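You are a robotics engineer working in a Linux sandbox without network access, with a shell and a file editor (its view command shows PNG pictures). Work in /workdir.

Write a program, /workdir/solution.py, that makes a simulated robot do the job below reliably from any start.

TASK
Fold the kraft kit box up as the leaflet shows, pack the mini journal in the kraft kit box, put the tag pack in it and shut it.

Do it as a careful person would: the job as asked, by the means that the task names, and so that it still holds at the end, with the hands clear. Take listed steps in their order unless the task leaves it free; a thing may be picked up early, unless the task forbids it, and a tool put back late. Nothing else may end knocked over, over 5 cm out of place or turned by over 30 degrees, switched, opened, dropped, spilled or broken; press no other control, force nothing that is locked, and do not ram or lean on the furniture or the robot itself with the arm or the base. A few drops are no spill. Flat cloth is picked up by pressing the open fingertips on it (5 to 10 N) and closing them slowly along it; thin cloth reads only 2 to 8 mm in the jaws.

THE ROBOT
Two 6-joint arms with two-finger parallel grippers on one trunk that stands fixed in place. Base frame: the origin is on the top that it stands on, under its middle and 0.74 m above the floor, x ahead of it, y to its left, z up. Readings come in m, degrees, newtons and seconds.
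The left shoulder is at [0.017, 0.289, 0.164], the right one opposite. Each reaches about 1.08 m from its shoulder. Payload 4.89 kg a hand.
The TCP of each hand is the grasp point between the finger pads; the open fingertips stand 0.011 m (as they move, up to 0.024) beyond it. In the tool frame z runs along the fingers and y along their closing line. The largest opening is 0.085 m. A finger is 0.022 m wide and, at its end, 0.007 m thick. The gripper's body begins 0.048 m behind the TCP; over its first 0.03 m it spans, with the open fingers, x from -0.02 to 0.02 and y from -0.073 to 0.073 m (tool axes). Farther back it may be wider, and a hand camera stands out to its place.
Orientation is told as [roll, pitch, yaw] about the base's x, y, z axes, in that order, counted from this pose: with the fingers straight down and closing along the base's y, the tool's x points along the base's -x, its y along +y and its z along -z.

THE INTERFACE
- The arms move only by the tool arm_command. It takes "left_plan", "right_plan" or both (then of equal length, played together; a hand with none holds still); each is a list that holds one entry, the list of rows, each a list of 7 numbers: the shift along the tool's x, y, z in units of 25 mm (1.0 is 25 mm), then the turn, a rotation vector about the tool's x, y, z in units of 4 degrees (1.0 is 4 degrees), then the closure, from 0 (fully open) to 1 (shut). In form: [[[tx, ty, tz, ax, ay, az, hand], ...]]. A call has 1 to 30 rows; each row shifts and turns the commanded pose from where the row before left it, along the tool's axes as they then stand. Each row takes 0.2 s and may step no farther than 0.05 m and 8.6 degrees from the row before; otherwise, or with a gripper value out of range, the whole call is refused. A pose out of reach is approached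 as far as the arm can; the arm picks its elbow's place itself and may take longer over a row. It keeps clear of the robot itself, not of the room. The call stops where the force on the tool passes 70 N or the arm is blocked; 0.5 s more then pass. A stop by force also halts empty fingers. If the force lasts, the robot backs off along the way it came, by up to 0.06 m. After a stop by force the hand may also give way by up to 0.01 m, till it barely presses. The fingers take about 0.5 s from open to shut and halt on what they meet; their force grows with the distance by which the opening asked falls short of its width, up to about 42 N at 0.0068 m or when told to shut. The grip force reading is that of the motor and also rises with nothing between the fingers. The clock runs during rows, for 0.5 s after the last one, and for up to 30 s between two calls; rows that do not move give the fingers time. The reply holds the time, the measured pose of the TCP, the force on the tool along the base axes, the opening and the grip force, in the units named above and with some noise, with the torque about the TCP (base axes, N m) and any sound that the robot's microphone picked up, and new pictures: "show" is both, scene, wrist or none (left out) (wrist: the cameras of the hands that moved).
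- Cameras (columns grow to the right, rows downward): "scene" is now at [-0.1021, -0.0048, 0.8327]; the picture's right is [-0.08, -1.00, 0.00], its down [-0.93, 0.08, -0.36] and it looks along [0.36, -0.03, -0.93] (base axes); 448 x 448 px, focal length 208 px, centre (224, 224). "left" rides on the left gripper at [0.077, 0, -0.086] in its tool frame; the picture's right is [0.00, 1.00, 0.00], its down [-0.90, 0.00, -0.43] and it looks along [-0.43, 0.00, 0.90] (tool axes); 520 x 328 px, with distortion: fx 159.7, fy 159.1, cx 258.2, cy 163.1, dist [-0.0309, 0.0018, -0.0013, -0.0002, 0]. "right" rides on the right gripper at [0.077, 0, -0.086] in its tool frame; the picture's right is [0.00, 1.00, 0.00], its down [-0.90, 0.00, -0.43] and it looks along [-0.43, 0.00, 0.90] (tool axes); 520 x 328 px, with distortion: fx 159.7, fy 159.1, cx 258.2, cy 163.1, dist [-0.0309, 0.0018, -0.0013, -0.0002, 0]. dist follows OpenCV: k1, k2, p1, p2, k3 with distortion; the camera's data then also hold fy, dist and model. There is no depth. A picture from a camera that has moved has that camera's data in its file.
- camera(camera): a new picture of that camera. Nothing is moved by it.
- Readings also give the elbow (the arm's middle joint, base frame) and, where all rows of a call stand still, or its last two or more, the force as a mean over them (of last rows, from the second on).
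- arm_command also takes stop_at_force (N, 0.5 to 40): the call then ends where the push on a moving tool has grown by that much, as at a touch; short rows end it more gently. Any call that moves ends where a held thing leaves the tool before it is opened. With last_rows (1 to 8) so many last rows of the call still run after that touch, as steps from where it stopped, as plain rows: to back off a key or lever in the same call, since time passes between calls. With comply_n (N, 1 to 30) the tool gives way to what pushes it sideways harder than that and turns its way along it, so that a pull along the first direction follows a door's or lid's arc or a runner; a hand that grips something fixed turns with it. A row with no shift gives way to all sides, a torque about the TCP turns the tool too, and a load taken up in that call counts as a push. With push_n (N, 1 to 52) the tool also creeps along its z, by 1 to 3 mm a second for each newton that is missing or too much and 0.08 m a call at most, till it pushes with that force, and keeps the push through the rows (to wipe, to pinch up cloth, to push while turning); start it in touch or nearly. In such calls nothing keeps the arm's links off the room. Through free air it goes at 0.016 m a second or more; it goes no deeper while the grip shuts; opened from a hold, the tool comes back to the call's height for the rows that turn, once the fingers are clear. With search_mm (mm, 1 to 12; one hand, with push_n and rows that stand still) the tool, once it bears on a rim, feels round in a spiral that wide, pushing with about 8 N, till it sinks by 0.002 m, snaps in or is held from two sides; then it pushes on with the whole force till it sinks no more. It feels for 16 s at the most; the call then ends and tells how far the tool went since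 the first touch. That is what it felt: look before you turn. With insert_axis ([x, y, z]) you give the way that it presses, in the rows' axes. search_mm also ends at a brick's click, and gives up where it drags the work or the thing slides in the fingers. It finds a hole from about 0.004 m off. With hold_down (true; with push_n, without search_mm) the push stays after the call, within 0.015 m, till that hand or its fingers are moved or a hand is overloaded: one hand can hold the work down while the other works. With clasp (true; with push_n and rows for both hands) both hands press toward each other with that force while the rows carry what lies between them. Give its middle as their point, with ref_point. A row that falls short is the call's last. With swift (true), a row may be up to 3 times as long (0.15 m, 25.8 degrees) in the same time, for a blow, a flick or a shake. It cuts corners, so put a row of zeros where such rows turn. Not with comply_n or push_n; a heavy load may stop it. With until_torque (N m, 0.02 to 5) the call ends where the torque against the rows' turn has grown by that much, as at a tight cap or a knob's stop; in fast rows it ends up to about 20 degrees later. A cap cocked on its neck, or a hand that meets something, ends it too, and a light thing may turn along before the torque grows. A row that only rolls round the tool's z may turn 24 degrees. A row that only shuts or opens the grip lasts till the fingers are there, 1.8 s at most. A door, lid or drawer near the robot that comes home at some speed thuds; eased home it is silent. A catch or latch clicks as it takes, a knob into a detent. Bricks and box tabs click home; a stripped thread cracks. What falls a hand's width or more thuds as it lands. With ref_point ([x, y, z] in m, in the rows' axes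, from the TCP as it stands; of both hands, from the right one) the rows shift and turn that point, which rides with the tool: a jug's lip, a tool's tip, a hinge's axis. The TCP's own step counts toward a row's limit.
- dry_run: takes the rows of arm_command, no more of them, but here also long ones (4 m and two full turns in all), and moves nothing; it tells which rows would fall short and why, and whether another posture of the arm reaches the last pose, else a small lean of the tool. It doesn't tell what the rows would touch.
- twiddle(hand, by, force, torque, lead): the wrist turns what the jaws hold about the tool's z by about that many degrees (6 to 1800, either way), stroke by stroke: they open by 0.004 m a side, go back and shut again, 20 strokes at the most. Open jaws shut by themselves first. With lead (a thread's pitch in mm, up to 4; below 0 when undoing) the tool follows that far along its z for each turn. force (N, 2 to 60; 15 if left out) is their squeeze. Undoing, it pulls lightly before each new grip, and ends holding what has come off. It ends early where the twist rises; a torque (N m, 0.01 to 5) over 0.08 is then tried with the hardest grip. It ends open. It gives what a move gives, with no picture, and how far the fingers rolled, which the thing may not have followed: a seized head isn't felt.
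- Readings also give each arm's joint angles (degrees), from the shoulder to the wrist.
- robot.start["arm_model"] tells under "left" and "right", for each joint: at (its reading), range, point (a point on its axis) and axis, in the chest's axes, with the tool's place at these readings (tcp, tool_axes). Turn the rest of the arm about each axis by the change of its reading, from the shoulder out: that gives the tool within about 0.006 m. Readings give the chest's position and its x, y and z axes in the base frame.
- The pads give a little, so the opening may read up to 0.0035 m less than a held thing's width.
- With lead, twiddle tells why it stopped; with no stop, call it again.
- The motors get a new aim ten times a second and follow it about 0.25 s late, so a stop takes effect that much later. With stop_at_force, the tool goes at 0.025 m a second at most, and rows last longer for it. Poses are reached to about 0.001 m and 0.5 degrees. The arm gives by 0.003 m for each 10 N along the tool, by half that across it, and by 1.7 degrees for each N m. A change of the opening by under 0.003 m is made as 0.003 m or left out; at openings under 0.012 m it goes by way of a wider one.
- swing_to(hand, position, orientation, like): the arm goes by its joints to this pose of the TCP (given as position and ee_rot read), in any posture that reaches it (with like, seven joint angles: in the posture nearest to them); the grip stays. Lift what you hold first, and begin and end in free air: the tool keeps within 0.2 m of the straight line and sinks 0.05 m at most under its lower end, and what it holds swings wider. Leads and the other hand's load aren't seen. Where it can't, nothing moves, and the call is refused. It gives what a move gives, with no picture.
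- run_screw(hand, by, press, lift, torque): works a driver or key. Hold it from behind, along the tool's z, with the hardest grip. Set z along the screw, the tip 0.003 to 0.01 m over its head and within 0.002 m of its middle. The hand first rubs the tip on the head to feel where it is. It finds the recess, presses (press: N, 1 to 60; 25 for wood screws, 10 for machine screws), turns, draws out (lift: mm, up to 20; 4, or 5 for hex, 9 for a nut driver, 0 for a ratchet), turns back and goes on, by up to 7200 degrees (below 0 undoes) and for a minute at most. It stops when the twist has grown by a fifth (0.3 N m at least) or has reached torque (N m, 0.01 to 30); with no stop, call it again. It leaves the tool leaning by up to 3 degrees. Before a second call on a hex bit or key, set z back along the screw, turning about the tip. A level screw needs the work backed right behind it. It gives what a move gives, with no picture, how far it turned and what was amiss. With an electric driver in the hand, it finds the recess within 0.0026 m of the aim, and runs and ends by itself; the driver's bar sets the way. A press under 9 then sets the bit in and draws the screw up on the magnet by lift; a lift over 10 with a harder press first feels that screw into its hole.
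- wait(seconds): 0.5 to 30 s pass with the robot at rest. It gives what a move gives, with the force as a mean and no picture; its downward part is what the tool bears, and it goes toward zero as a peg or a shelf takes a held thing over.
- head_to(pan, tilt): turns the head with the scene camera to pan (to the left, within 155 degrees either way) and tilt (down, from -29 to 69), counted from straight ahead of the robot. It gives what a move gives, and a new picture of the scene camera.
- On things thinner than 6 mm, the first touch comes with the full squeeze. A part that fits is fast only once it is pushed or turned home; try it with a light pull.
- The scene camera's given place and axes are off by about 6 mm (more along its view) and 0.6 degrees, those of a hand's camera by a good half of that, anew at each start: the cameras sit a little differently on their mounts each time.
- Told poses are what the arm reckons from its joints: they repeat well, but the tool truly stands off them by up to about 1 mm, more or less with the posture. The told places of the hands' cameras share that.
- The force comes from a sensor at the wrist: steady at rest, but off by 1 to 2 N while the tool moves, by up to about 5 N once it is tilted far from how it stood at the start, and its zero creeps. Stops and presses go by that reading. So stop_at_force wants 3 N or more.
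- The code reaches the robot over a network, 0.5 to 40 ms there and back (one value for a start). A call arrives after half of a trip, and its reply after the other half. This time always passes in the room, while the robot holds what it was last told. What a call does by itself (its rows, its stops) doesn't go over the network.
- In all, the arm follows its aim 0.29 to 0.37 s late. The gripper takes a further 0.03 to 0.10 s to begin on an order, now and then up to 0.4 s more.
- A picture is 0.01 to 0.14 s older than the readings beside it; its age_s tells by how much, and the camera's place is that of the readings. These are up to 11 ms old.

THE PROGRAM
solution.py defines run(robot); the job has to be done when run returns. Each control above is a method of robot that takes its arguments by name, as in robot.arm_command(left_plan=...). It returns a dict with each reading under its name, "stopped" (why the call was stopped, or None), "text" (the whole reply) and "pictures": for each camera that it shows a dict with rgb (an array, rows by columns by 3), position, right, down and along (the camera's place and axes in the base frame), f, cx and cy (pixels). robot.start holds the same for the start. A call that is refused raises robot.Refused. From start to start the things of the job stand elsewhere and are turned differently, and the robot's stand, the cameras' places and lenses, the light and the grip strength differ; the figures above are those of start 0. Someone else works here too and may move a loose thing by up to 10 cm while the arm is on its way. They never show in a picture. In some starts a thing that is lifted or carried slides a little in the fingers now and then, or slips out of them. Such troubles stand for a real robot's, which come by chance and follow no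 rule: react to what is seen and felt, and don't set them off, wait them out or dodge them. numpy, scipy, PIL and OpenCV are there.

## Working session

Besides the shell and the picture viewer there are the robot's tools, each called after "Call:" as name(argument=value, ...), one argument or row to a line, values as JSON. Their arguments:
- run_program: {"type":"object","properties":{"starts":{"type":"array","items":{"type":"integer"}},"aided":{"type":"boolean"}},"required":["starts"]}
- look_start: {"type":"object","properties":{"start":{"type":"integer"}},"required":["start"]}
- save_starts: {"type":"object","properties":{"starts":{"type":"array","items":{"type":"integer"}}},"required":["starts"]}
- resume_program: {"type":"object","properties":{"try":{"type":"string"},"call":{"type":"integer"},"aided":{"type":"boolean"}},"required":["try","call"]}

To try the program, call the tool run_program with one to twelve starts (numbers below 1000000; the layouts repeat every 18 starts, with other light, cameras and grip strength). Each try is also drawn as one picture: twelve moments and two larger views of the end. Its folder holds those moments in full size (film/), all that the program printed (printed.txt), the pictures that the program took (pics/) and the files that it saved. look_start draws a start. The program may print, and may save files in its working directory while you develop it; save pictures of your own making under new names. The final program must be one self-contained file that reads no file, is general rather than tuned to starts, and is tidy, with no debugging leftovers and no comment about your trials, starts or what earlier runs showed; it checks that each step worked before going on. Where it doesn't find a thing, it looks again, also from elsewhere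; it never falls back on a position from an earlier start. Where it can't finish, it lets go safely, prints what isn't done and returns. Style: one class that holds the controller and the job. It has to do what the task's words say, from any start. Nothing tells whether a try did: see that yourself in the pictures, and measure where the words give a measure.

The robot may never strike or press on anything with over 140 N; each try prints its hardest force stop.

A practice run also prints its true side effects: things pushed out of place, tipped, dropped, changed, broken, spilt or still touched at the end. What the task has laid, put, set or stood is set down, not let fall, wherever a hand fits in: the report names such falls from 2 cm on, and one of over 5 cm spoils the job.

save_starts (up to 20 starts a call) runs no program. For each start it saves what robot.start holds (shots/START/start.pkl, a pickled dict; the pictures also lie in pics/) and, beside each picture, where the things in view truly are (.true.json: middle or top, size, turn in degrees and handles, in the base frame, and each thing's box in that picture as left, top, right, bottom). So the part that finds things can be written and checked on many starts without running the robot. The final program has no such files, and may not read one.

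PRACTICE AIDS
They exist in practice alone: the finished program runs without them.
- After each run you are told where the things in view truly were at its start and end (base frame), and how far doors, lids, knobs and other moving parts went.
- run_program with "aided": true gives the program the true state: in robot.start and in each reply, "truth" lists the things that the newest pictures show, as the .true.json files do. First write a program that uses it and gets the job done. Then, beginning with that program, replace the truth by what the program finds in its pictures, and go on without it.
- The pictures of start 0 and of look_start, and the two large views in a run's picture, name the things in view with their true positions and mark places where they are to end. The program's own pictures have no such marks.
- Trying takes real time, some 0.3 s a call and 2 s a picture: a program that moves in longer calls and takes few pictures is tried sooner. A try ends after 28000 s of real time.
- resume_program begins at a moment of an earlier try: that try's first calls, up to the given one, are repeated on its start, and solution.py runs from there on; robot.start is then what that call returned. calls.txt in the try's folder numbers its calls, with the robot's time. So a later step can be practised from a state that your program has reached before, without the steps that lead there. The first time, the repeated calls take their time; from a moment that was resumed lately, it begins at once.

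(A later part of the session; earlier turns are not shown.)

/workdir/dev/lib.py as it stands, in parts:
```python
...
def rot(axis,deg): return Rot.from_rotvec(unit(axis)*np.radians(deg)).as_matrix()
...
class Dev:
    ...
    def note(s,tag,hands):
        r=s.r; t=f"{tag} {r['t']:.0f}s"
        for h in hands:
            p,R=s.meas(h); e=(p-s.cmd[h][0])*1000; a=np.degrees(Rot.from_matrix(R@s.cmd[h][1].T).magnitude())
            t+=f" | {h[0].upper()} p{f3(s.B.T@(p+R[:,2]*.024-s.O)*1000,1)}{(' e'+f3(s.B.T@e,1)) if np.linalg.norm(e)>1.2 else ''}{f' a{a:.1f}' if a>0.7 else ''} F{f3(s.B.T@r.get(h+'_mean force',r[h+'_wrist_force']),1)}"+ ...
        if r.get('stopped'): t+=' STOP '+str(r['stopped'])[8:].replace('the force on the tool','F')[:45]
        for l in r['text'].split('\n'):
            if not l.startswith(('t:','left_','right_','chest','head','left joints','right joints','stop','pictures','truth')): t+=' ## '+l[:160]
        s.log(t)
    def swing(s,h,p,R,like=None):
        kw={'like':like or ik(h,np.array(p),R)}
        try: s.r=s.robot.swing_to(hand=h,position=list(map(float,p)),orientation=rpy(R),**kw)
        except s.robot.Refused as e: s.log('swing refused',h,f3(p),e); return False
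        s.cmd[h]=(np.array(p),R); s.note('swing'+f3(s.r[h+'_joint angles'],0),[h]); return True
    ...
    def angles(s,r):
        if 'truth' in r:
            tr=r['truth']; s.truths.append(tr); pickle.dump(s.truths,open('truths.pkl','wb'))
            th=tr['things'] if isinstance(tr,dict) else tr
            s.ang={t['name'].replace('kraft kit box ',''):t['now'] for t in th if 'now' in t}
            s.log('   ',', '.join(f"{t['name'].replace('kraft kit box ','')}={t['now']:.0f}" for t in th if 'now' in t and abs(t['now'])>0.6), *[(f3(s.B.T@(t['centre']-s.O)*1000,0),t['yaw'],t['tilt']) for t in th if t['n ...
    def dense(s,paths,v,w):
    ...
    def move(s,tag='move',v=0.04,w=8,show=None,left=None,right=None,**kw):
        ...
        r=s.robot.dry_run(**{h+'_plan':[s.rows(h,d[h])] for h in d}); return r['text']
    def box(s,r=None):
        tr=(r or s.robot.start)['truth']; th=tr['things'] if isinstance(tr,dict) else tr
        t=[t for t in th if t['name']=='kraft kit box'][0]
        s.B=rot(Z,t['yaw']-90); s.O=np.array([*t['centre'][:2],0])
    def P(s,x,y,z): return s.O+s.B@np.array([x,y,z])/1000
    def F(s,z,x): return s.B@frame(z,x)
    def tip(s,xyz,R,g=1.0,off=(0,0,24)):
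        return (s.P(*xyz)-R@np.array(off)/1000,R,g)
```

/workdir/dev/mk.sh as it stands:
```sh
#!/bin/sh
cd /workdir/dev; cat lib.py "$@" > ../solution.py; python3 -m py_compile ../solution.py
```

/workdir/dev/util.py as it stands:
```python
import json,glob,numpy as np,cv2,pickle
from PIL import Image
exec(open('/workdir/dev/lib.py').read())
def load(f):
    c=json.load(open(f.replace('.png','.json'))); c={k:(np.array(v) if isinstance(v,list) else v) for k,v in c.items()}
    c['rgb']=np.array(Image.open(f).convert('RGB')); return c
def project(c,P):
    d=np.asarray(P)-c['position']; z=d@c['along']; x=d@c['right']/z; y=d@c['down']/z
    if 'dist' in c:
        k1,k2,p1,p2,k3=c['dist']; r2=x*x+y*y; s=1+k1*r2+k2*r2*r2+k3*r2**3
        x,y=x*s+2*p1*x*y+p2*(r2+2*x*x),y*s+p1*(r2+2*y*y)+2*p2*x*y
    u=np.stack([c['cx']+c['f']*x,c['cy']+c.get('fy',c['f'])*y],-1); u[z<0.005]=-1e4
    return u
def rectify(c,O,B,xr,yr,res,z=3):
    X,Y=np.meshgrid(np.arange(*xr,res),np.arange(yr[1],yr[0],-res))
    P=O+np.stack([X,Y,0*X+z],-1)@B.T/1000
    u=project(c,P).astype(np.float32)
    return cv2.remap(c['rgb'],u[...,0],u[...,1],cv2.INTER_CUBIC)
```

```bash
cd /workdir/dev; cat > t.py <<'EOF'
from util import *
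import collections
acc=collections.defaultdict(list)
def add(th):
    b=[t for t in th if t['name']=='kraft kit box']
    if not b or any(abs(t.get('now',0))>0.15 for t in th): return
    b=b[0]; O=np.array(b['centre']); ps=[t for t in th if 'pivot' in t]
    if len(ps)<4: return
    B=rot(Z,b['yaw']-90)
    for t in ps:
        n=t['name'][14:].replace('left ','').replace('right ','')
        c=B.T@(t['centre']-O)*1000; p=B.T@(t['pivot']-O)*1000
        acc[n].append((c[0],abs(c[1]),p[0],abs(p[1]),t['pivot'][2]*1000))
for f in glob.glob('../shots/*/pics/*true.json'): add(json.load(open(f))['things'])
for f in glob.glob('../runs/*/truths.pkl'):
    seen=set()
    for th in pickle.load(open(f,'rb')):
        k=str(th)
        if k not in seen: seen.add(k); add(th)
for n,v in acc.items(): print(n,len(v),np.round(np.mean(v,0),1))
th=pickle.load(open('../runs/008_start7/truths.pkl','rb'))[-1]
print([t for t in th if 'left' in t['name']][:2])
EOF
python3 t.py
cat > e5.py <<'EOF'
c_=lambda a:np.cos(np.radians(a)); s_=lambda a:np.sin(np.radians(a))
def sides(d):
    RL=d.F([0,0,-1],[0,1,0]); RR=d.F([0,0,-1],[0,-1,0])
    d.swing('left',*d.tip((0,145,60),RL)[:2]); d.swing('right',*d.tip((0,-145,60),RR)[:2])
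    def both(tag,pts,**kw):
        d.move(tag,left=[d.tip((0,y+11,z),RL) for y,z in pts],right=[d.tip((0,-y-11,z),RR) for y,z in pts],**kw)
    both('down',[(134,24)]*3+[(134,4),(134,0),(128,0),(128,0)])
    both('lift',[(123,0),(122,0),(122,4),(121,12),(121,20),(115,21),(115,21)],v=0.003,show='wrist')
    both('off',[(122,14),(132,8),(132,2)],v=0.005)
    both('on',[(124,2),(119,13),(111,24),(100,25),(88,25)],v=0.004)
    return both
def ear(d,h,sx):
    sy=1 if h=='left' else -1; o='right' if h=='left' else 'left'
    Ro=d.F([0,0,-1],[0,-sy,0]); R=d.F([0,0,-1],[0,sy,0])
    H=lambda z:d.tip((-15*sx,-45*sy,z),Ro,0.0,(0,0,11))
    def pt(a,r=32,z=24):
        n=np.array([c_(a)*0+s_(a),c_(a)]); p=np.array([65.5+r*c_(a),86.5-r*s_(a)])+n*(1.5+11*abs(n[1])+8*abs(n[0]))
        return d.tip((p[0]*sx,p[1]*sy,z),R)
    d.move('go',**{o:[(d.cmd[o][0]+Z*.05,Ro),H(70),H(8)],h:[(d.cmd[h][0]+Z*.05,R),d.tip((97*sx,115*sy,70),R),d.tip((97*sx,115*sy,24),R)]})
    d.move('hold',**{o:[H(-1)]},v=0.004)
    d.move('ear',**{h:[pt(a) for a in (0,20,40,60,80,90,90)]},v=0.01,show='wrist')
    d.move('ear',**{h:[pt(a) for a in (110,125,140,140,140)]},v=0.01,show='wrist')
    d.robot.wait(seconds=5)
    d.move('off',**{h:[pt(a) for a in (120,100,80,60)]+[pt(60,z=60),d.tip((60*sx,130*sy,60),R)]},v=0.02,show='wrist')
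def run(robot):
    d=Dev(robot); d.box(); k=[182.4,188.2,177.8,219.6].index(robot.start['pictures']['scene']['f'])
    both=sides(d)
    def off(): both('off',[(88,25),(125,25)],v=0.02,show='wrist')
    if k==0:
        for t in (15,30):
            both('on',[(88,25)]*2,v=0.02); robot.wait(seconds=t); both('f',[(88,25)]*3); off()
    if k==1:
        for t in (3,6,12):
            both('on',[(88,25),(67,23),(67,23)],v=0.01); robot.wait(seconds=t); both('f',[(67,23)]*3,show='wrist'); off()
    if k>=2:
        both('on',[(88,25),(67,23),(67,23)],v=0.01); robot.wait(seconds=10); off()
    if k==2:
        ear(d,'right',1); ear(d,'left',1)
    if k==3:
        RL=d.F([0,0,-1],[0,1,0]); R=d.F([0,0,-1],[1,0,0])
        H=lambda z:d.tip((-15,30,z),RL,0.0,(0,0,11))
        T=lambda x,z:d.tip((x+11,0,z),R)
        d.move('go',left=[(d.cmd['left'][0]+Z*.05,RL),H(70),H(8)],right=[d.tip((0,-136,70),d.cmd['right'][1]),T(166,70),T(166,5)])
        d.move('hold',left=[H(-4)],right=[T(166,0)],v=0.004)
        d.move('in',right=[T(157,0),T(151,0),T(151,0),T(151,0)],v=0.003)
        for a in (5,12,25):
            d.move('arc',right=[T(69+82*c_(a),83*s_(a))]*3,v=0.004,show='wrist')
        d.move('off',right=[T(165,20),T(165,2)],v=0.01,show='wrist')
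        for a in (30,50,70,90):
            d.move('arc',right=[T(69+85*c_(a),85*s_(a)-17)]*3,v=0.008,show='wrist')
        for x,z in ((50,62),(40,42),(40,30)):
            d.move('over',right=[T(x,z)]*3,v=0.008,show='wrist')
        d.move('off',right=[T(45,55),T(100,85),T(140,85)],v=0.02,show='wrist')
EOF
./mk.sh e5.py
```

```text
inner wall 107 [134.1   0.5 115.    0.6   2. ]
wall top 108 [111.8   0.5 108.    0.4   2. ]
front ear 186 [ 89.9 106.   65.7 106.8   2. ]
front wall 108 [88.8  0.5 69.2  0.4  2. ]
side 141 [-1.000e-01  1.061e+02  0.000e+00  8.650e+01  2.000e+00]
back ear 120 [-88.  105.8 -65.7 106.6   2. ]
back wall 60 [-88.5   0.4 -68.8   0.4   2. ]
lid wing 78 [-174.6   96.3 -172.3   81.8    2. ]
lid 32 [-172.3    0.7 -108.     0.6    2. ]
lid flap 1 [-251.5    0.4 -236.3    0.9    2. ]
[{'name': 'kraft kit box left side', 'centre': [0.259, -0.069, 0.021], 'moves': 'turns', 'axis': [-0.89, -0.46, 0.0], 'pivot': [0.258, -0.067, 0.002], 'now': 83.4, 'shut_open': [90.0, 0.0]}, {'name': 'kraft kit box left front ear', 'centre': [0.341, -0.033, 0.02], 'handles': [[0.358, -0.028, 0.012]], 'moves': 'turns', 'axis': [0.05, -0.1, 0.99], 'pivot': [0.318, -0.039, 0.022], 'now': -14.0, 'shut_open': [90.0, 0.0]}]
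```

Call:
run_program(
  starts=[7,25,43,61],
  aided=true,
)

```text
start 7: the program ran to its end; ended at 69 s after 14 calls; force stops 0; side effects: none; picture: runs/010_start7/film.png
truly, at the start (base frame, m): kraft kit box middle [0.22, 0.011, 0.002], turned 118.0 degrees; mini journal middle [0.211, -0.243, 0.009], turned 47.0 degrees; kraft kit box inside top [0.218, 0.01, 0.003], turned 118.0 degrees; tag pack middle [0.138, 0.236, 0.008], turned 101.0 degrees; kraft kit box inner wall middle [0.338, 0.073, 0.002], turned to 0.0 degrees (shut 90.0, open 0.0); kraft kit box left front ear middle [0.349, -0.041, 0.002], turned to 0.0 degrees (shut 90.0, open 0.0); kraft kit box wall top middle [0.319, 0.063, 0.002], turned to -0.0 degrees (shut 90.0, open 0.0); kraft kit box right front ear middle [0.25, 0.147, 0.002], turned to 0.0 degrees (shut 90.0, open 0.0); kraft kit box left side middle [0.269, -0.083, 0.002], turned to 0.0 degrees (shut 90.0, open 0.0); kraft kit box front wall middle [0.298, 0.052, 0.002], turned to -0.0 degrees (shut 90.0, open 0.0)
truly, at the end (base frame, m): kraft kit box middle [0.205, 0.023, 0.002], turned 123.0 degrees; mini journal middle [0.211, -0.243, 0.009], turned 47.0 degrees; kraft kit box inside top [0.204, 0.022, 0.003], turned 123.0 degrees; tag pack middle [0.138, 0.236, 0.008], turned 101.0 degrees; kraft kit box right side middle [0.147, 0.112, 0.002], turned to 1.4 degrees (shut 90.0, open 0.0); kraft kit box left side middle [0.257, -0.056, 0.019], turned to 63.8 degrees (shut 90.0, open 0.0); kraft kit box right front ear middle [0.222, 0.161, 0.002], turned to 0.2 degrees (shut 90.0, open 0.0); kraft kit box left back ear middle [0.184, -0.105, 0.019], turned to -0.8 degrees (shut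 90.0, open 0.0); kraft kit box right back ear middle [0.073, 0.063, 0.002], turned to 0.0 degrees (shut 90.0, open 0.0); kraft kit box left front ear middle [0.332, -0.007, 0.019], turned to -0.0 degrees (shut 90.0, open 0.0); kraft kit box front wall middle [0.279, 0.072, 0.002], turned to 0.0 degrees (shut 90.0, open 0.0); kraft kit box wall top middle [0.298, 0.084, 0.002], turned to -0.0 degrees (shut 90.0, open 0.0); kraft kit box back wall middle [0.131, -0.026, 0.002], turned to -0.0 degrees (shut 90.0, open 0.0); kraft kit box inner wall middle [0.317, 0.097, 0.002], turned to -0.0 degrees (shut 90.0, open 0.0); kraft kit box left lid wing middle [0.112, -0.154, 0.002], turned to 0.7 degrees (shut 90.0, open 0.0); kraft kit box right lid wing middle [0.006, 0.008, 0.002], turned to 0.0 degrees (shut 90.0, open 0.0)
truly, parts that move: kraft kit box inner wall turns from 90 (shut) to 0 (open) degrees: 0 at the start, 0 to 0 on the way, -0 at the end; kraft kit box left front ear turns from 90 (shut) to 0 (open) degrees: 0 at the start, 0 to 0 on the way, -0 at the end; kraft kit box wall top turns from 90 (shut) to 0 (open) degrees: -0 at the start, -0 to -0 on the way, -0 at the end; kraft kit box right front ear turns from 90 (shut) to 0 (open) degrees: 0 at the start, 0 to 0.2 on the way, 0.2 at the end; kraft kit box left side turns from 90 (shut) to 0 (open) degrees: 0 at the start, 0 to 67.8 on the way, 63.8 at the end; kraft kit box front wall turns from 90 (shut) to 0 (open) degrees: -0 at the start, -0 to 0.1 on the way, 0 at the end; kraft kit box right side turns from 90 (shut) to 0 (open) degrees: 0 at the start, 0 to 15.2 on the way, 1.4 at the end; kraft kit box right back ear turns from 90 (shut) to 0 (open) degrees: 0 at the start, 0 to 0 on the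 way, 0 at the end

start 25: the program ran to its end; ended at 54 s after 18 calls; force stops 0; side effects: none; picture: runs/010_start25/film.png
truly, at the start (base frame, m): kraft kit box middle [0.22, 0.011, 0.002], turned 118.0 degrees; mini journal middle [0.211, -0.243, 0.009], turned 47.0 degrees; kraft kit box inside top [0.218, 0.01, 0.003], turned 118.0 degrees; tag pack middle [0.138, 0.236, 0.008], turned 101.0 degrees; kraft kit box left front ear middle [0.349, -0.041, 0.002], turned to 0.0 degrees (shut 90.0, open 0.0); kraft kit box left side middle [0.269, -0.083, 0.002], turned to 0.0 degrees (shut 90.0, open 0.0); kraft kit box inner wall middle [0.338, 0.073, 0.002], turned to 0.0 degrees (shut 90.0, open 0.0); kraft kit box wall top middle [0.319, 0.063, 0.002], turned to -0.0 degrees (shut 90.0, open 0.0); kraft kit box front wall middle [0.298, 0.052, 0.002], turned to -0.0 degrees (shut 90.0, open 0.0); kraft kit box left back ear middle [0.191, -0.124, 0.002], turned to 0.0 degrees (shut 90.0, open 0.0)
truly, at the end (base frame, m): kraft kit box middle [0.218, 0.01, 0.002], turned 118.0 degrees; mini journal middle [0.211, -0.243, 0.009], turned 47.0 degrees; kraft kit box inside top [0.217, 0.009, 0.003], turned 118.0 degrees; tag pack middle [0.138, 0.236, 0.008], turned 101.0 degrees; kraft kit box left side middle [0.26, -0.07, 0.021], turned to 80.7 degrees (shut 90.0, open 0.0); kraft kit box right side middle [0.176, 0.089, 0.021], turned to 80.0 degrees (shut 90.0, open 0.0); kraft kit box left front ear middle [0.34, -0.028, 0.021], turned to -1.3 degrees (shut 90.0, open 0.0); kraft kit box right front ear middle [0.256, 0.131, 0.021], turned to -0.3 degrees (shut 90.0, open 0.0); kraft kit box right back ear middle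 [0.098, 0.048, 0.021], turned to -0.3 degrees (shut 90.0, open 0.0); kraft kit box left back ear middle [0.182, -0.111, 0.021], turned to -1.4 degrees (shut 90.0, open 0.0); kraft kit box front wall middle [0.297, 0.051, 0.002], turned to 0.2 degrees (shut 90.0, open 0.0); kraft kit box back wall middle [0.139, -0.032, 0.002], turned to -0.0 degrees (shut 90.0, open 0.0); kraft kit box wall top middle [0.317, 0.062, 0.002], turned to -0.0 degrees (shut 90.0, open 0.0); kraft kit box right lid wing middle [0.019, 0.014, 0.002], turned to 0.0 degrees (shut 90.0, open 0.0); kraft kit box left lid wing middle [0.108, -0.157, 0.002], turned to 0.3 degrees (shut 90.0, open 0.0); kraft kit box inner wall middle [0.337, 0.072, 0.002], turned to -0.0 degrees (shut 90.0, open 0.0)
truly, parts that move: kraft kit box left front ear turns from 90 (shut) to 0 (open) degrees: 0 at the start, -2 to 0 on the way, -1.3 at the end; kraft kit box left side turns from 90 (shut) to 0 (open) degrees: 0 at the start, 0 to 135.9 on the way, 80.7 at the end; kraft kit box inner wall turns from 90 (shut) to 0 (open) degrees: 0 at the start, 0 to 0 on the way, -0 at the end; kraft kit box wall top turns from 90 (shut) to 0 (open) degrees: -0 at the start, -0 to -0 on the way, -0 at the end; kraft kit box front wall turns from 90 (shut) to 0 (open) degrees: -0 at the start, -0 to 0.2 on the way, 0.2 at the end; kraft kit box left back ear turns from 90 (shut) to 0 (open) degrees: 0 at the start, -2.1 to 0 on the way, -1.4 at the end; kraft kit box right side turns from 90 (shut) to 0 (open) degrees: 0 at the start, 0 to 134.4 on the way, 80 at the end; kraft kit box right back ear turns from 90 (shut) to 0 (open) degrees: 0 at the start, -0.3 to 0 on the way, -0.3 at the end

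start 43: the program ran to its end; ended at 62 s after 21 calls; force stops 0; side effects: kit box is still touched; kit box left side is still touched; picture: runs/010_start43/film.png
truly, at the start (base frame, m): kraft kit box middle [0.22, 0.011, 0.002], turned 118.0 degrees; mini journal middle [0.211, -0.243, 0.009], turned 47.0 degrees; kraft kit box inside top [0.218, 0.01, 0.003], turned 118.0 degrees; tag pack middle [0.138, 0.236, 0.008], turned 101.0 degrees; kraft kit box inner wall middle [0.338, 0.073, 0.002], turned to 0.0 degrees (shut 90.0, open 0.0); kraft kit box wall top middle [0.319, 0.063, 0.002], turned to -0.0 degrees (shut 90.0, open 0.0); kraft kit box front wall middle [0.298, 0.052, 0.002], turned to -0.0 degrees (shut 90.0, open 0.0); kraft kit box right front ear middle [0.25, 0.147, 0.002], turned to 0.0 degrees (shut 90.0, open 0.0); kraft kit box left front ear middle [0.349, -0.041, 0.002], turned to 0.0 degrees (shut 90.0, open 0.0)
truly, at the end (base frame, m): kraft kit box middle [0.198, 0.034, 0.002], turned 124.0 degrees; mini journal middle [0.211, -0.243, 0.009], turned 47.0 degrees; kraft kit box inside top [0.196, 0.033, 0.003], turned 124.0 degrees; tag pack middle [0.138, 0.236, 0.008], turned 101.0 degrees; kraft kit box left side middle [0.255, -0.052, 0.011], turned to 28.7 degrees (shut 90.0, open 0.0); kraft kit box left back ear middle [0.182, -0.101, 0.011], turned to 0.0 degrees (shut 90.0, open 0.0); kraft kit box right front ear middle [0.214, 0.172, 0.002], turned to 0.9 degrees (shut 90.0, open 0.0); kraft kit box left front ear middle [0.33, -0.002, 0.011], turned to 0.0 degrees (shut 90.0, open 0.0); kraft kit box back wall middle [0.124, -0.015, 0.002], turned to 0.1 degrees (shut 90.0, open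 0.0); kraft kit box right side middle [0.139, 0.123, 0.002], turned to 0.3 degrees (shut 90.0, open 0.0); kraft kit box front wall middle [0.272, 0.084, 0.002], turned to 0.1 degrees (shut 90.0, open 0.0); kraft kit box wall top middle [0.291, 0.096, 0.002], turned to 0.0 degrees (shut 90.0, open 0.0); kraft kit box inner wall middle [0.309, 0.109, 0.002], turned to 0.0 degrees (shut 90.0, open 0.0); kraft kit box left lid wing middle [0.106, -0.143, 0.002], turned to 0.6 degrees (shut 90.0, open 0.0); kraft kit box lid middle [0.054, -0.061, 0.002], turned to -0.0 degrees (shut 90.0, open 0.0); kraft kit box right back ear middle [0.066, 0.074, 0.002], turned to 0.0 degrees (shut 90.0, open 0.0)
truly, parts that move: kraft kit box inner wall turns from 90 (shut) to 0 (open) degrees: 0 at the start, 0 to 0 on the way, 0 at the end; kraft kit box wall top turns from 90 (shut) to 0 (open) degrees: -0 at the start, -0 to -0 on the way, 0 at the end; kraft kit box front wall turns from 90 (shut) to 0 (open) degrees: -0 at the start, -0 to 0.2 on the way, 0.1 at the end; kraft kit box right front ear turns from 90 (shut) to 0 (open) degrees: 0 at the start, 0 to 0.9 on the way, 0.9 at the end; kraft kit box left front ear turns from 90 (shut) to 0 (open) degrees: 0 at the start, 0 to 0 on the way, 0 at the end; kraft kit box right side turns from 90 (shut) to 0 (open) degrees: 0 at the start, 0 to 12.6 on the way, 0.3 at the end; kraft kit box right back ear turns from 90 (shut) to 0 (open) degrees: 0 at the start, 0 to 0 on the way, 0 at the end; kraft kit box back wall turns from 90 (shut) to 0 (open) degrees: -0 at the start, -0.1 to 0.6 on the way, 0.1 at the end

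start 61: the program crashed; ended at 53 s after 21 calls; force stops 0; side effects: kit box is still touched; picture: runs/010_start61/film.png
truly, at the start (base frame, m): kraft kit box middle [0.22, 0.011, 0.002], turned 118.0 degrees; mini journal middle [0.211, -0.243, 0.009], turned 47.0 degrees; kraft kit box inside top [0.218, 0.01, 0.003], turned 118.0 degrees; tag pack middle [0.138, 0.236, 0.008], turned 101.0 degrees; kraft kit box left front ear middle [0.349, -0.041, 0.002], turned to 0.0 degrees (shut 90.0, open 0.0); kraft kit box left side middle [0.269, -0.083, 0.002], turned to 0.0 degrees (shut 90.0, open 0.0); kraft kit box inner wall middle [0.338, 0.073, 0.002], turned to 0.0 degrees (shut 90.0, open 0.0); kraft kit box wall top middle [0.319, 0.063, 0.002], turned to -0.0 degrees (shut 90.0, open 0.0); kraft kit box front wall middle [0.298, 0.052, 0.002], turned to -0.0 degrees (shut 90.0, open 0.0); kraft kit box right front ear middle [0.25, 0.147, 0.002], turned to 0.0 degrees (shut 90.0, open 0.0); kraft kit box left back ear middle [0.191, -0.124, 0.002], turned to 0.0 degrees (shut 90.0, open 0.0)
truly, at the end (base frame, m): kraft kit box middle [0.22, 0.01, 0.002], turned 117.0 degrees; mini journal middle [0.211, -0.243, 0.009], turned 47.0 degrees; kraft kit box inside top [0.218, 0.009, 0.003], turned 117.0 degrees; tag pack middle [0.138, 0.236, 0.008], turned 101.0 degrees; kraft kit box right side middle [0.178, 0.09, 0.021], turned to 79.4 degrees (shut 90.0, open 0.0); kraft kit box back wall middle [0.141, -0.031, 0.002], turned to 0.1 degrees (shut 90.0, open 0.0); kraft kit box front wall middle [0.298, 0.051, 0.002], turned to 0.0 degrees (shut 90.0, open 0.0); kraft kit box right back ear middle [0.1, 0.049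, 0.02], turned to -0.0 degrees (shut 90.0, open 0.0); kraft kit box wall top middle [0.319, 0.061, 0.002], turned to -0.0 degrees (shut 90.0, open 0.0); kraft kit box inner wall middle [0.339, 0.072, 0.002], turned to -0.0 degrees (shut 90.0, open 0.0); kraft kit box right front ear middle [0.258, 0.131, 0.021], turned to -0.0 degrees (shut 90.0, open 0.0); kraft kit box left front ear middle [0.341, -0.029, 0.021], turned to 0.0 degrees (shut 90.0, open 0.0); kraft kit box left side middle [0.261, -0.07, 0.021], turned to 78.8 degrees (shut 90.0, open 0.0); kraft kit box left back ear middle [0.183, -0.111, 0.02], turned to 0.0 degrees (shut 90.0, open 0.0); kraft kit box lid middle [0.067, -0.07, 0.002], turned to -0.0 degrees (shut 90.0, open 0.0); kraft kit box right lid wing middle [0.02, 0.015, 0.002], turned to 0.0 degrees (shut 90.0, open 0.0)
truly, parts that move: kraft kit box left front ear turns from 90 (shut) to 0 (open) degrees: 0 at the start, 0 to 0 on the way, 0 at the end; kraft kit box left side turns from 90 (shut) to 0 (open) degrees: 0 at the start, 0 to 133.1 on the way, 78.8 at the end; kraft kit box inner wall turns from 90 (shut) to 0 (open) degrees: 0 at the start, 0 to 0 on the way, -0 at the end; kraft kit box wall top turns from 90 (shut) to 0 (open) degrees: -0 at the start, -0 to -0 on the way, -0 at the end; kraft kit box front wall turns from 90 (shut) to 0 (open) degrees: -0 at the start, -0 to -0 on the way, 0 at the end; kraft kit box right front ear turns from 90 (shut) to 0 (open) degrees: 0 at the start, 0 to 0 on the way, -0 at the end; kraft kit box left back ear turns from 90 (shut) to 0 (open) degrees: 0 at the start, 0 to 0 on the way, 0 at the end; kraft kit box right side turns from 90 (shut) to 0 (open) degrees: 0 at the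 start, 0 to 134.1 on the way, 79.4 at the end
Traceback (most recent call last):
  File "solution.py", line 162, in run
    d.move('over',right=[T(x,z)]*3,v=0.008,show='wrist')
    ~~~~~~^^^^^^^^^^^^^^^^^^^^^^^^^^^^^^^^^^^^^^^^^^^^^^
  File "solution.py", line 93, in move
    if 'out of reach' in s.r['text']: raise RuntimeError('short')
                                      ^^^^^^^^^^^^^^^^^^^^^^^^^^^
RuntimeError: short
```

```bash
cd /workdir; for f in runs/009*/log.txt runs/010*/log.txt; do echo $f; tail -n +4 $f | cut -c1-190 ; done
```

```text
runs/009*/log.txt
runs/010_start25/log.txt
lift 11s | L p[-0.6 130.3 20.3] e[-0.5 3.9 -0.7] a0.9 F[-0.6 12.7 1.7] | R p[0.0 -130.8 22.8] e[0.0 -4.5 1.8] a0.8 F[-1.0 -15.2 5.3]
    right side=30, left side=35 ('[-0 -1 2]', 118.0, 0)
off 13s | L p[0.1 143.0 2.6] F[-0.5 0.8 0.4] | R p[-0.0 -142.8 2.4] F[0.1 0.2 -0.2]
on 17s | L p[-0.7 100.0 25.4] e[-0.6 1.0 0.4] F[-1.0 3.7 1.5] | R p[0.4 -100.7 25.5] e[0.3 -1.5 0.5] F[0.7 -4.8 1.7]
on 18s | L p[-0.1 79.2 22.8] F[0.7 5.4 1.2] | R p[0.0 -79.5 23.5] e[0.0 -1.4 0.5] F[-0.4 -5.2 2.0]
f 23s | L p[-0.2 79.0 22.8] F[0.3 5.1 0.8] | R p[-0.0 -79.4 23.4] e[-0.0 -1.3 0.4] F[-0.4 -4.8 1.4]
    right side=130, left side=136, left front ear=-2, left back ear=-2 ('[-1 -2 2]', 117.0, 0)
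off 25s | L p[0.1 135.4 24.9] F[0.1 0.4 0.2] | R p[-0.3 -135.5 24.8] F[0.9 0.3 0.0]
    left side=78, right side=75, left front ear=-1, left back ear=-1 ('[-1 -3 2]', 117.0, 0)
on 27s | L p[-0.1 78.4 22.5] F[-0.2 5.2 1.2] | R p[0.3 -79.1 23.0] F[-0.3 -4.7 1.4]
f 35s | L p[-0.2 78.2 22.5] F[-0.0 4.7 1.2] | R p[0.4 -79.0 23.0] F[-0.3 -4.6 1.6]
    right side=133, left side=136, left front ear=-2, left back ear=-2 ('[-2 -1 2]', 117.0, 0)
off 36s | L p[-0.1 135.9 24.7] F[0.0 0.7 0.4] | R p[0.1 -135.3 24.6] F[0.2 0.7 0.2]
    left side=81, right side=79, left front ear=-1, left back ear=-1 ('[-2 -1 2]', 117.0, 0)
on 38s | L p[0.3 78.1 22.8] F[0.1 4.8 1.3] | R p[0.2 -78.2 22.8] F[0.6 -4.0 0.8]
f 52s | L p[0.4 78.0 22.8] F[0.1 4.7 1.4] | R p[0.2 -78.1 22.8] F[0.4 -3.9 0.8]
    right side=134, left side=135, left front ear=-1, left back ear=-1 ('[-2 0 2]', 118.0, 0)
off 54s | L p[0.2 135.6 24.9] F[-0.3 0.3 0.1] | R p[0.1 -135.9 25.0] F[-0.1 0.4 -0.2]
    left side=81, right side=80, left front ear=-1, left back ear=-1 ('[-2 0 2]', 118.0, 0)
runs/010_start43/log.txt
lift 10s | L p[-0.5 133.0 19.3] e[-0.4 6.5 -1.7] a1.2 F[-0.8 19.0 0.3] | R p[-0.1 -131.3 22.7] e[-0.1 -4.8 1.7] a1.0 F[-0.9 -16.4 5.2]
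    right side=13, left side=38 ('[-1 -2 6]', 118.0, 3)
off 12s | L p[-0.2 143.1 2.4] F[-0.5 0.1 0.2] | R p[0.2 -142.9 2.5] F[-0.2 0.2 0.5]
on 16s | L p[0.1 98.7 24.8] F[-0.7 0.6 0.1] | R p[-0.2 -98.7 24.9] F[0.3 -0.1 0.1]
on 18s | L p[-0.1 78.2 22.7] F[-0.6 0.3 -0.1] | R p[0.0 -77.7 22.9] F[0.5 -0.1 0.3]
off 30s | L p[-0.3 135.4 24.7] F[-0.4 -0.1 -0.6] | R p[0.3 -135.7 25.0] F[0.2 0.4 0.2]
    left side=31, right front ear=1 ('[-8 32 2]', 124.0, 0)
go 32s | L p[-15.2 45.2 -5.4] F[-0.7 -0.1 0.3] w85.3 | R p[97.0 -114.8 23.7] F[0.0 0.1 0.3]
hold 33s | L p[-14.8 44.8 -10.4] e[0.2 -0.1 3.6] F[0.1 3.6 11.1] w85.5
ear 36s | R p[75.1 -54.6 23.9] F[0.4 0.3 0.4]
    left side=31, right front ear=1 ('[-8 32 2]', 124.0, 0)
ear 38s | R p[50.3 -54.1 23.7] F[0.2 0.4 0.2]
    left side=31, right front ear=1 ('[-9 31 2]', 124.0, 0)
off 46s | R p[60.1 -129.6 60.0] F[0.1 0.2 0.2]
    left side=31, right front ear=1 ('[-9 31 2]', 124.0, 0)
go 48s | L p[96.7 115.0 24.0] F[-0.4 0.1 -0.1] | R p[-15.2 -44.6 -4.9] F[-0.2 0.3 0.2] w85.3
hold 49s | R p[-13.7 -44.5 -10.1] e[1.0 0.6 3.9] F[1.0 -1.0 10.4] w86.1
ear 52s | L p[74.7 54.1 23.7] F[-0.4 0.5 -0.1]
    left side=29, right front ear=1 ('[-9 31 2]', 124.0, 0)
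ear 54s | L p[50.6 54.8 23.5] F[-0.2 -0.1 -0.2]
    left side=29, right front ear=1 ('[-9 31 2]', 124.0, 0)
off 62s | L p[59.9 129.6 59.6] F[-0.2 0.1 -0.6]
    left side=29, right front ear=1 ('[-9 31 2]', 124.0, 0)
runs/010_start61/log.txt
lift 11s | L p[-0.7 130.9 20.0] e[-0.6 4.5 -1.0] a1.0 F[0.3 14.4 2.4] | R p[-0.3 -130.6 21.9] e[-0.3 -4.2 0.9] a1.0 F[-0.7 -15.2 3.2]
    right side=30, left side=33 ('[-0 -1 2]', 118.0, 0)
off 13s | L p[-0.4 142.9 2.1] F[0.2 -0.0 0.6] | R p[-0.4 -142.7 1.8] F[-0.1 0.3 0.2]
on 17s | L p[-0.2 99.8 24.8] F[-0.8 3.0 0.8] | R p[-0.0 -99.5 25.0] F[-0.1 -3.7 1.3]
on 18s | L p[0.4 78.8 22.7] F[0.6 3.9 1.0] | R p[-0.3 -79.3 23.0] F[-0.3 -4.7 1.3]
off 30s | L p[0.2 135.7 24.5] F[-0.0 -0.2 0.2] | R p[0.0 -135.7 25.2] F[0.2 0.7 0.0]
    right side=80, left side=79 ('[-1 0 2]', 117.0, 0)
go 34s | L p[-15.5 30.4 -5.1] F[-0.0 -0.1 0.6] w85.3 | R p[177.4 0.4 5.1] F[-0.3 0.1 0.8]
hold 35s | L p[-14.8 29.9 -10.6] e[0.2 -0.1 6.4] F[-0.4 5.3 19.9] w85.6 | R p[177.3 0.4 0.0] F[-0.7 0.6 2.3]
in 38s | R p[162.2 0.2 0.3] F[0.4 0.1 0.6]
arc 39s | R p[162.0 0.4 7.0] F[0.6 -0.3 0.0]
    right side=79, left side=79 ('[-1 -0 2]', 117.0, 0)
arc 41s | R p[160.2 0.4 16.5] F[-0.3 -0.1 -0.4]
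    right side=79, left side=79 ('[-1 -0 2]', 117.0, 0)
arc 43s | R p[153.5 0.0 35.2] F[0.3 -0.1 -0.2]
    right side=79, left side=79 ('[-1 -0 2]', 117.0, 0)
off 44s | R p[175.2 -0.1 1.7] F[0.2 -0.0 0.7]
    right side=79, left side=79 ('[-1 -0 2]', 117.0, 0)
arc 46s | R p[153.0 -0.3 25.2] F[0.1 0.2 -0.2]
    right side=79, left side=79 ('[-1 -0 2]', 117.0, 0)
arc 48s | R p[134.1 0.3 48.3] F[0.3 -0.0 0.1]
    right side=79, left side=79 ('[-1 -0 2]', 117.0, 0)
arc 50s | R p[108.7 -0.1 62.9] F[0.6 0.3 0.3]
    right side=79, left side=79 ('[-0 -1 2]', 117.0, 0)
arc 52s | R p[79.7 0.1 68.1] F[0.0 0.0 0.3]
    right side=79, left side=79 ('[-0 -1 2]', 117.0, 0)
over 53s | R p[75.5 0.4 67.1] e[14.5 0.4 5.1] F[0.4 0.3 0.5] ## right hand out of reach, approached as far as the arm can: row 2 (row 2: the arm would meet the other arm; short by 0.007 m an
runs/010_start7/log.txt
lift 10s | L p[-0.5 132.6 19.1] e[-0.4 6.1 -1.9] a1.3 F[0.2 18.7 0.5] | R p[0.1 -131.2 22.6] e[0.2 -4.9 1.6] a0.8 F[-1.1 -17.1 5.5]
    right side=15, left side=37 ('[-1 -2 5]', 118.0, 2)
off 12s | L p[0.1 143.4 1.9] F[0.2 -0.0 0.0] | R p[0.3 -142.6 1.9] F[-0.0 -0.1 0.7]
on 16s | L p[0.0 98.5 25.1] F[0.1 -0.3 -0.6] | R p[-0.4 -99.1 24.9] F[0.2 -0.7 0.4]
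on 17s | L p[-0.0 98.5 25.1] F[-0.0 -0.1 -0.6] | R p[-0.2 -99.1 25.0] F[0.2 -0.4 -0.0]
f 34s | L p[-0.0 98.5 25.1] F[-0.1 -0.2 -0.6] | R p[-0.2 -99.1 25.0] F[0.1 -0.3 -0.1]
off 35s | L p[-0.7 136.1 25.0] F[0.2 -0.2 -0.3] | R p[-0.0 -135.8 24.9] F[0.2 0.1 0.0]
    right side=2, left side=64, left back ear=-1, left lid wing=1 ('[-7 15 2]', 123.0, 0)
on 36s | L p[-0.3 98.8 24.8] F[0.4 0.0 -0.1] | R p[-0.1 -98.8 25.3] F[-0.3 -0.1 -0.1]
f 68s | L p[-0.4 98.9 24.8] F[0.3 -0.0 -0.2] | R p[-0.1 -98.8 25.1] F[-0.2 -0.2 -0.1]
off 69s | L p[0.1 136.1 24.7] F[-0.3 -0.3 -0.4] | R p[0.3 -136.3 24.7] F[0.2 -0.0 0.3]
    right side=1, left side=64, left back ear=-1, left lid wing=1 ('[-8 18 2]', 123.0, 0)tail: cannot open 'runs/009*/log.txt' for reading: No such file or directory
```

```bash
cd /workdir/dev; python3 - <<'EOF'
s=open('lib.py').read()
a=s.index("    def box(s,r=None):"); b=s.index("    def P(s,")
s=s[:a]+'''    def box(s,r=None):
        th=(r or s.robot.start)['truth']
        t=[t for t in th if t['name']=='kraft kit box'][0]
        ys=[t['yaw']-90]
        for q in th:
            n=q['name'][14:]; off={'front wall':90,'wall top':90,'inner wall':90,'back wall':-90,'lid':-90,'lid flap':-90,'left side':180,'right side':0}.get(n)
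            if off is not None: ys.append(ys[0]+(np.degrees(np.arctan2(q['axis'][1],q['axis'][0]))+off-ys[0]+180)%360-180)
        s.B=rot(Z,np.mean(ys[1:] or ys)); s.O=np.array([*t['centre'][:2],0])
    def rebox(s): s.box({'truth':s.truths[-1]})
    def G(s,x,y,z,R,w=0):
        off=24.3-57+np.sqrt(57**2-(w/2-5.9)**2)
        return (s.P(x,y,z)-R[:,2]*off/1000,R,1-w/85)
    def up(s,h,dz): return (s.cmd[h][0]+Z*dz/1000,s.cmd[h][1])
'''+s[b:]
s=s.replace("t['name'].replace('kraft kit box ','')}=","t['name'].replace('kraft kit box ','').replace('right ','+').replace('left ','-')}=")
s=s.replace("abs(t['now'])>0.6)","abs(t['now'])>1.5)")
s=s.replace("p+R[:,2]*.024-s.O","p+R[:,2]*(24.3-57+np.sqrt(57**2-(r[h+'_width']*500-5.9)**2))/1000-s.O")
open('lib.py','w').write(s)
EOF
cat > st1.py <<'EOF'
c_=lambda a:np.cos(np.radians(a)); s_=lambda a:np.sin(np.radians(a))
SY={'left':1,'right':-1}; OTHER={'left':'right','right':'left'}
def RV(d,h,lean=0): return d.F([0,-SY[h]*s_(lean),-c_(lean)],[0,SY[h],0])
def sides(d,top=(66,22),hold=4):
    RL=RV(d,'left'); RR=RV(d,'right')
    d.swing('left',*d.tip((0,145,60),RL)[:2]); d.swing('right',*d.tip((0,-145,60),RR)[:2])
    def both(tag,pts,**kw):
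        d.move(tag,left=[d.G(0,y+11,z,RL) for y,z in pts],right=[d.G(0,-y-11,z,RR) for y,z in pts],**kw)
    both('down',[(134,24)]*3+[(134,4),(134,0),(128,0)])
    both('lift',[(117,0),(117,0),(116,6),(114.5,11),(113,17),(112,22),(112,22)],v=0.003,show='wrist')
    both('off',[(124,15),(132,10),(132,2)],v=0.008)
    both('on',[(124,2),(119,13),(111,24),(100,25),(88,25),top],v=0.006)
    d.robot.wait(seconds=hold)
    both('off',[(88,28),(100,30),(105,60)],v=0.02,show='wrist'); d.rebox()
def hold(d,h,x,y,depth=8,other=None):
    R=RV(d,h,15); o=OTHER[h]
    path={h:[d.G(x,y,70,R),d.G(x,y,12,R),d.G(x,y,6-depth,R)]}
    if other: path[o]=other
    d.move('hold',v=0.025,**path)
def ear(d,h,sx,top=140,wait=4):
    sy=SY[h]; R=RV(d,h)
    def pt(a,r=33,z=26):
        n=np.array([s_(a),c_(a)]); p=np.array([65.7+r*c_(a),90-r*s_(a)])+n*(1.5+11*abs(n[1])+10*abs(n[0]))
        return d.G(p[0]*sx,p[1]*sy,z,R)
    hold(d,OTHER[h],-25*sx,-50*sy,5,[d.G(97*sx,115*sy,70,R),d.G(97*sx,115*sy,40,R),d.G(97*sx,115*sy,26,R)])
    d.move('ear',**{h:[pt(a) for a in (0,20,40,60,80,90,90)]},v=0.012,show='wrist')
    d.move('ear',**{h:[pt(a) for a in (110,125,top,top,top)]},v=0.012,show='wrist')
    d.robot.wait(seconds=wait)
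    d.move('off',**{h:[pt(a) for a in (120,100,80,60)]+[pt(60,z=70),d.G(60*sx,110*sy,70,R)]},v=0.025,show='wrist')
    d.move('rel',**{OTHER[h]:[d.up(OTHER[h],70)]})
def front(d,k):
    h='right'; R=d.F([0,0,-1],[1,0,0]); T=lambda x,z,y=0:d.G(x+11,y,z,R)
    hold(d,'left',-15,50,9,[T(166,70),T(166,8),T(166,0)])
    d.move('in',right=[T(156,0),T(149,0),T(149,0),T(149,0)],v=0.003)
    d.move('arc',right=[T(69+80*c_(a),80*s_(a)) for a in (5,12,25,25)],v=0.005,show='wrist')
    d.move('off',right=[T(160,20),T(163,2)],v=0.01,show='wrist')
    d.move('arc',right=[T(153,2)]+[T(69+85*c_(a),85*s_(a)-16,-a/2) for a in (20,30,50,70,90,90)],v=0.01,show='wrist')
    for x,z in ((52,60),(40,44),(36,36))[:2+(k%2)]:
        d.move('over',right=[T(x,z,-45)]*3,v=0.008,show='wrist')
    d.robot.wait(seconds=3)
    d.move('off',right=[T(50,60,-45),T(90,85,-45),T(110,85,-45)],v=0.02,show='wrist')
def roll(d,k):
    R=RV(d,'right'); y=-45
    T=lambda a,b,z:d.G((a+b)/2,y,z,R,b-a)
    d.move('go',right=[T(110,165,85),T(110,165,62)])
    d.move('roll',right=[T(75,130,62),T(58,113,52),T(50,105,42),T(50,105,42)],v=0.008,show='wrist')
    d.move('roll',right=[T(49,100,34),T(49,100,34)],v=0.008,show='wrist')
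    d.move('roll',right=[T(43,71,32)]*3,v=0.004,show='wrist')
    d.move('roll',right=[T(49,71,21)]*3,v=0.004,show='wrist')
    d.move('roll',right=[T(57,70,17),T(62,69,17),T(62,69,17),T(62,69,17)],v=0.004,show='wrist')
    d.move('roll',right=[T(65.7,65.7,17)]*3,v=0.004,show='wrist')
    d.move('rel',right=[T(50,81,17)]*3+[T(50,81,70)],show='both')
    d.move('rel',left=[d.up('left',70)])
EOF
cat > e6.py <<'EOF'
def run(robot):
    d=Dev(robot); d.box(); k=[182.4,188.2,177.8,219.6].index(robot.start['pictures']['scene']['f'])
    sides(d,top=(66,22) if k<2 else (62,18))
    ear(d,'right',1); ear(d,'left',1); d.rebox()
    front(d,k); roll(d,k)
EOF
./mk.sh st1.py e6.py
```

```text
(no output)
```

Call:
run_program(
  starts=[7,61],
  aided=true,
)

```text
start 7: the program ran to its end; ended at 91 s after 38 calls; force stops 0; side effects: none; picture: runs/011_start7/film.png
truly, at the start (base frame, m): kraft kit box middle [0.22, 0.011, 0.002], turned 118.0 degrees; mini journal middle [0.211, -0.243, 0.009], turned 47.0 degrees; kraft kit box inside top [0.218, 0.01, 0.003], turned 118.0 degrees; tag pack middle [0.138, 0.236, 0.008], turned 101.0 degrees; kraft kit box inner wall middle [0.338, 0.073, 0.002], turned to 0.0 degrees (shut 90.0, open 0.0); kraft kit box left front ear middle [0.349, -0.041, 0.002], turned to 0.0 degrees (shut 90.0, open 0.0); kraft kit box wall top middle [0.319, 0.063, 0.002], turned to -0.0 degrees (shut 90.0, open 0.0); kraft kit box right front ear middle [0.25, 0.147, 0.002], turned to 0.0 degrees (shut 90.0, open 0.0); kraft kit box left side middle [0.269, -0.083, 0.002], turned to 0.0 degrees (shut 90.0, open 0.0); kraft kit box front wall middle [0.298, 0.052, 0.002], turned to -0.0 degrees (shut 90.0, open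 0.0)
truly, at the end (base frame, m): kraft kit box middle [0.22, 0.01, 0.002], turned 117.0 degrees; mini journal middle [0.211, -0.243, 0.009], turned 47.0 degrees; kraft kit box inside top [0.218, 0.009, 0.003], turned 117.0 degrees; tag pack middle [0.138, 0.236, 0.008], turned 101.0 degrees; kraft kit box left front ear middle [0.315, -0.019, 0.027], turned to 77.2 degrees (shut 90.0, open 0.0); kraft kit box right side middle [0.178, 0.092, 0.02], turned to 74.2 degrees (shut 90.0, open 0.0); kraft kit box front wall middle [0.299, 0.051, 0.002], turned to 0.2 degrees (shut 90.0, open 0.0); kraft kit box right front ear middle [0.251, 0.104, 0.027], turned to 76.8 degrees (shut 90.0, open 0.0); kraft kit box right back ear middle [0.099, 0.052, 0.02], turned to -1.4 degrees (shut 90.0, open 0.0); kraft kit box left side middle [0.262, -0.072, 0.02], turned to 73.5 degrees (shut 90.0, open 0.0); kraft kit box wall top middle [0.319, 0.061, 0.002], turned to -0.2 degrees (shut 90.0, open 0.0); kraft kit box inner wall middle [0.339, 0.072, 0.002], turned to -0.2 degrees (shut 90.0, open 0.0); kraft kit box back wall middle [0.141, -0.031, 0.002], turned to 0.1 degrees (shut 90.0, open 0.0); kraft kit box left back ear middle [0.184, -0.112, 0.02], turned to -1.3 degrees (shut 90.0, open 0.0); kraft kit box right lid wing middle [0.02, 0.015, 0.002], turned to -0.0 degrees (shut 90.0, open 0.0); kraft kit box lid middle [0.067, -0.069, 0.002], turned to -0.1 degrees (shut 90.0, open 0.0)
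truly, parts that move: kraft kit box inner wall turns from 90 (shut) to 0 (open) degrees: 0 at the start, -0.2 to 8.9 on the way, -0.2 at the end; kraft kit box left front ear turns from 90 (shut) to 0 (open) degrees: 0 at the start, -1.4 to 134.2 on the way, 77.2 at the end; kraft kit box wall top turns from 90 (shut) to 0 (open) degrees: -0 at the start, -0.2 to 10.5 on the way, -0.2 at the end; kraft kit box right front ear turns from 90 (shut) to 0 (open) degrees: 0 at the start, -1.4 to 133.4 on the way, 76.8 at the end; kraft kit box left side turns from 90 (shut) to 0 (open) degrees: 0 at the start, 0 to 135.5 on the way, 73.5 at the end; kraft kit box front wall turns from 90 (shut) to 0 (open) degrees: -0 at the start, -0 to 14.7 on the way, 0.2 at the end; kraft kit box right side turns from 90 (shut) to 0 (open) degrees: 0 at the start, 0 to 135.5 on the way, 74.2 at the end; kraft kit box right back ear turns from 90 (shut) to 0 (open) degrees: 0 at the start, -1.5 to 0 on the way, -1.4 at the end

start 61: the program ran to its end; ended at 95 s after 39 calls; force stops 0; side effects: none; picture: runs/011_start61/film.png
truly, at the start (base frame, m): kraft kit box middle [0.22, 0.011, 0.002], turned 118.0 degrees; mini journal middle [0.211, -0.243, 0.009], turned 47.0 degrees; kraft kit box inside top [0.218, 0.01, 0.003], turned 118.0 degrees; tag pack middle [0.138, 0.236, 0.008], turned 101.0 degrees; kraft kit box left front ear middle [0.349, -0.041, 0.002], turned to 0.0 degrees (shut 90.0, open 0.0); kraft kit box left side middle [0.269, -0.083, 0.002], turned to 0.0 degrees (shut 90.0, open 0.0); kraft kit box inner wall middle [0.338, 0.073, 0.002], turned to 0.0 degrees (shut 90.0, open 0.0); kraft kit box wall top middle [0.319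, 0.063, 0.002], turned to -0.0 degrees (shut 90.0, open 0.0); kraft kit box front wall middle [0.298, 0.052, 0.002], turned to -0.0 degrees (shut 90.0, open 0.0); kraft kit box right front ear middle [0.25, 0.147, 0.002], turned to 0.0 degrees (shut 90.0, open 0.0); kraft kit box left back ear middle [0.191, -0.124, 0.002], turned to 0.0 degrees (shut 90.0, open 0.0)
truly, at the end (base frame, m): kraft kit box middle [0.179, 0.016, 0.002], turned 113.0 degrees; mini journal middle [0.211, -0.243, 0.009], turned 47.0 degrees; kraft kit box inside top [0.177, 0.015, 0.003], turned 113.0 degrees; tag pack middle [0.138, 0.236, 0.008], turned 101.0 degrees; kraft kit box right side middle [0.145, 0.099, 0.021], turned to 79.3 degrees (shut 90.0, open 0.0); kraft kit box left front ear middle [0.293, -0.03, 0.023], turned to 22.5 degrees (shut 90.0, open 0.0); kraft kit box front wall middle [0.261, 0.05, 0.002], turned to 0.2 degrees (shut 90.0, open 0.0); kraft kit box right back ear middle [0.063, 0.066, 0.021], turned to -0.0 degrees (shut 90.0, open 0.0); kraft kit box wall top middle [0.282, 0.059, 0.002], turned to -0.2 degrees (shut 90.0, open 0.0); kraft kit box left side middle [0.215, -0.071, 0.019], turned to 65.5 degrees (shut 90.0, open 0.0); kraft kit box right front ear middle [0.227, 0.115, 0.024], turned to 45.5 degrees (shut 90.0, open 0.0); kraft kit box inner wall middle [0.303, 0.067, 0.002], turned to -0.2 degrees (shut 90.0, open 0.0); kraft kit box back wall middle [0.097, -0.018, 0.002], turned to 0.1 degrees (shut 90.0, open 0.0); kraft kit box left back ear middle [0.134, -0.106, 0.019], turned to -1.9 degrees (shut 90.0, open 0.0); kraft kit box right lid wing middle [-0.019, 0.038, 0.002], turned to 0.0 degrees (shut 90.0, open 0.0); kraft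 kit box lid middle [0.02, -0.05, 0.002], turned to -0.1 degrees (shut 90.0, open 0.0)
truly, parts that move: kraft kit box left front ear turns from 90 (shut) to 0 (open) degrees: 0 at the start, -15.5 to 43.9 on the way, 22.5 at the end; kraft kit box left side turns from 90 (shut) to 0 (open) degrees: 0 at the start, 0 to 143.5 on the way, 65.5 at the end; kraft kit box inner wall turns from 90 (shut) to 0 (open) degrees: 0 at the start, -0.2 to 9.8 on the way, -0.2 at the end; kraft kit box wall top turns from 90 (shut) to 0 (open) degrees: -0 at the start, -0.2 to 11 on the way, -0.2 at the end; kraft kit box front wall turns from 90 (shut) to 0 (open) degrees: -0 at the start, -11.9 to 14.4 on the way, 0.2 at the end; kraft kit box right front ear turns from 90 (shut) to 0 (open) degrees: 0 at the start, -14.6 to 81.6 on the way, 45.5 at the end; kraft kit box left back ear turns from 90 (shut) to 0 (open) degrees: 0 at the start, -16.1 to 0 on the way, -1.9 at the end; kraft kit box right side turns from 90 (shut) to 0 (open) degrees: 0 at the start, 0 to 143.1 on the way, 79.3 at the end
```

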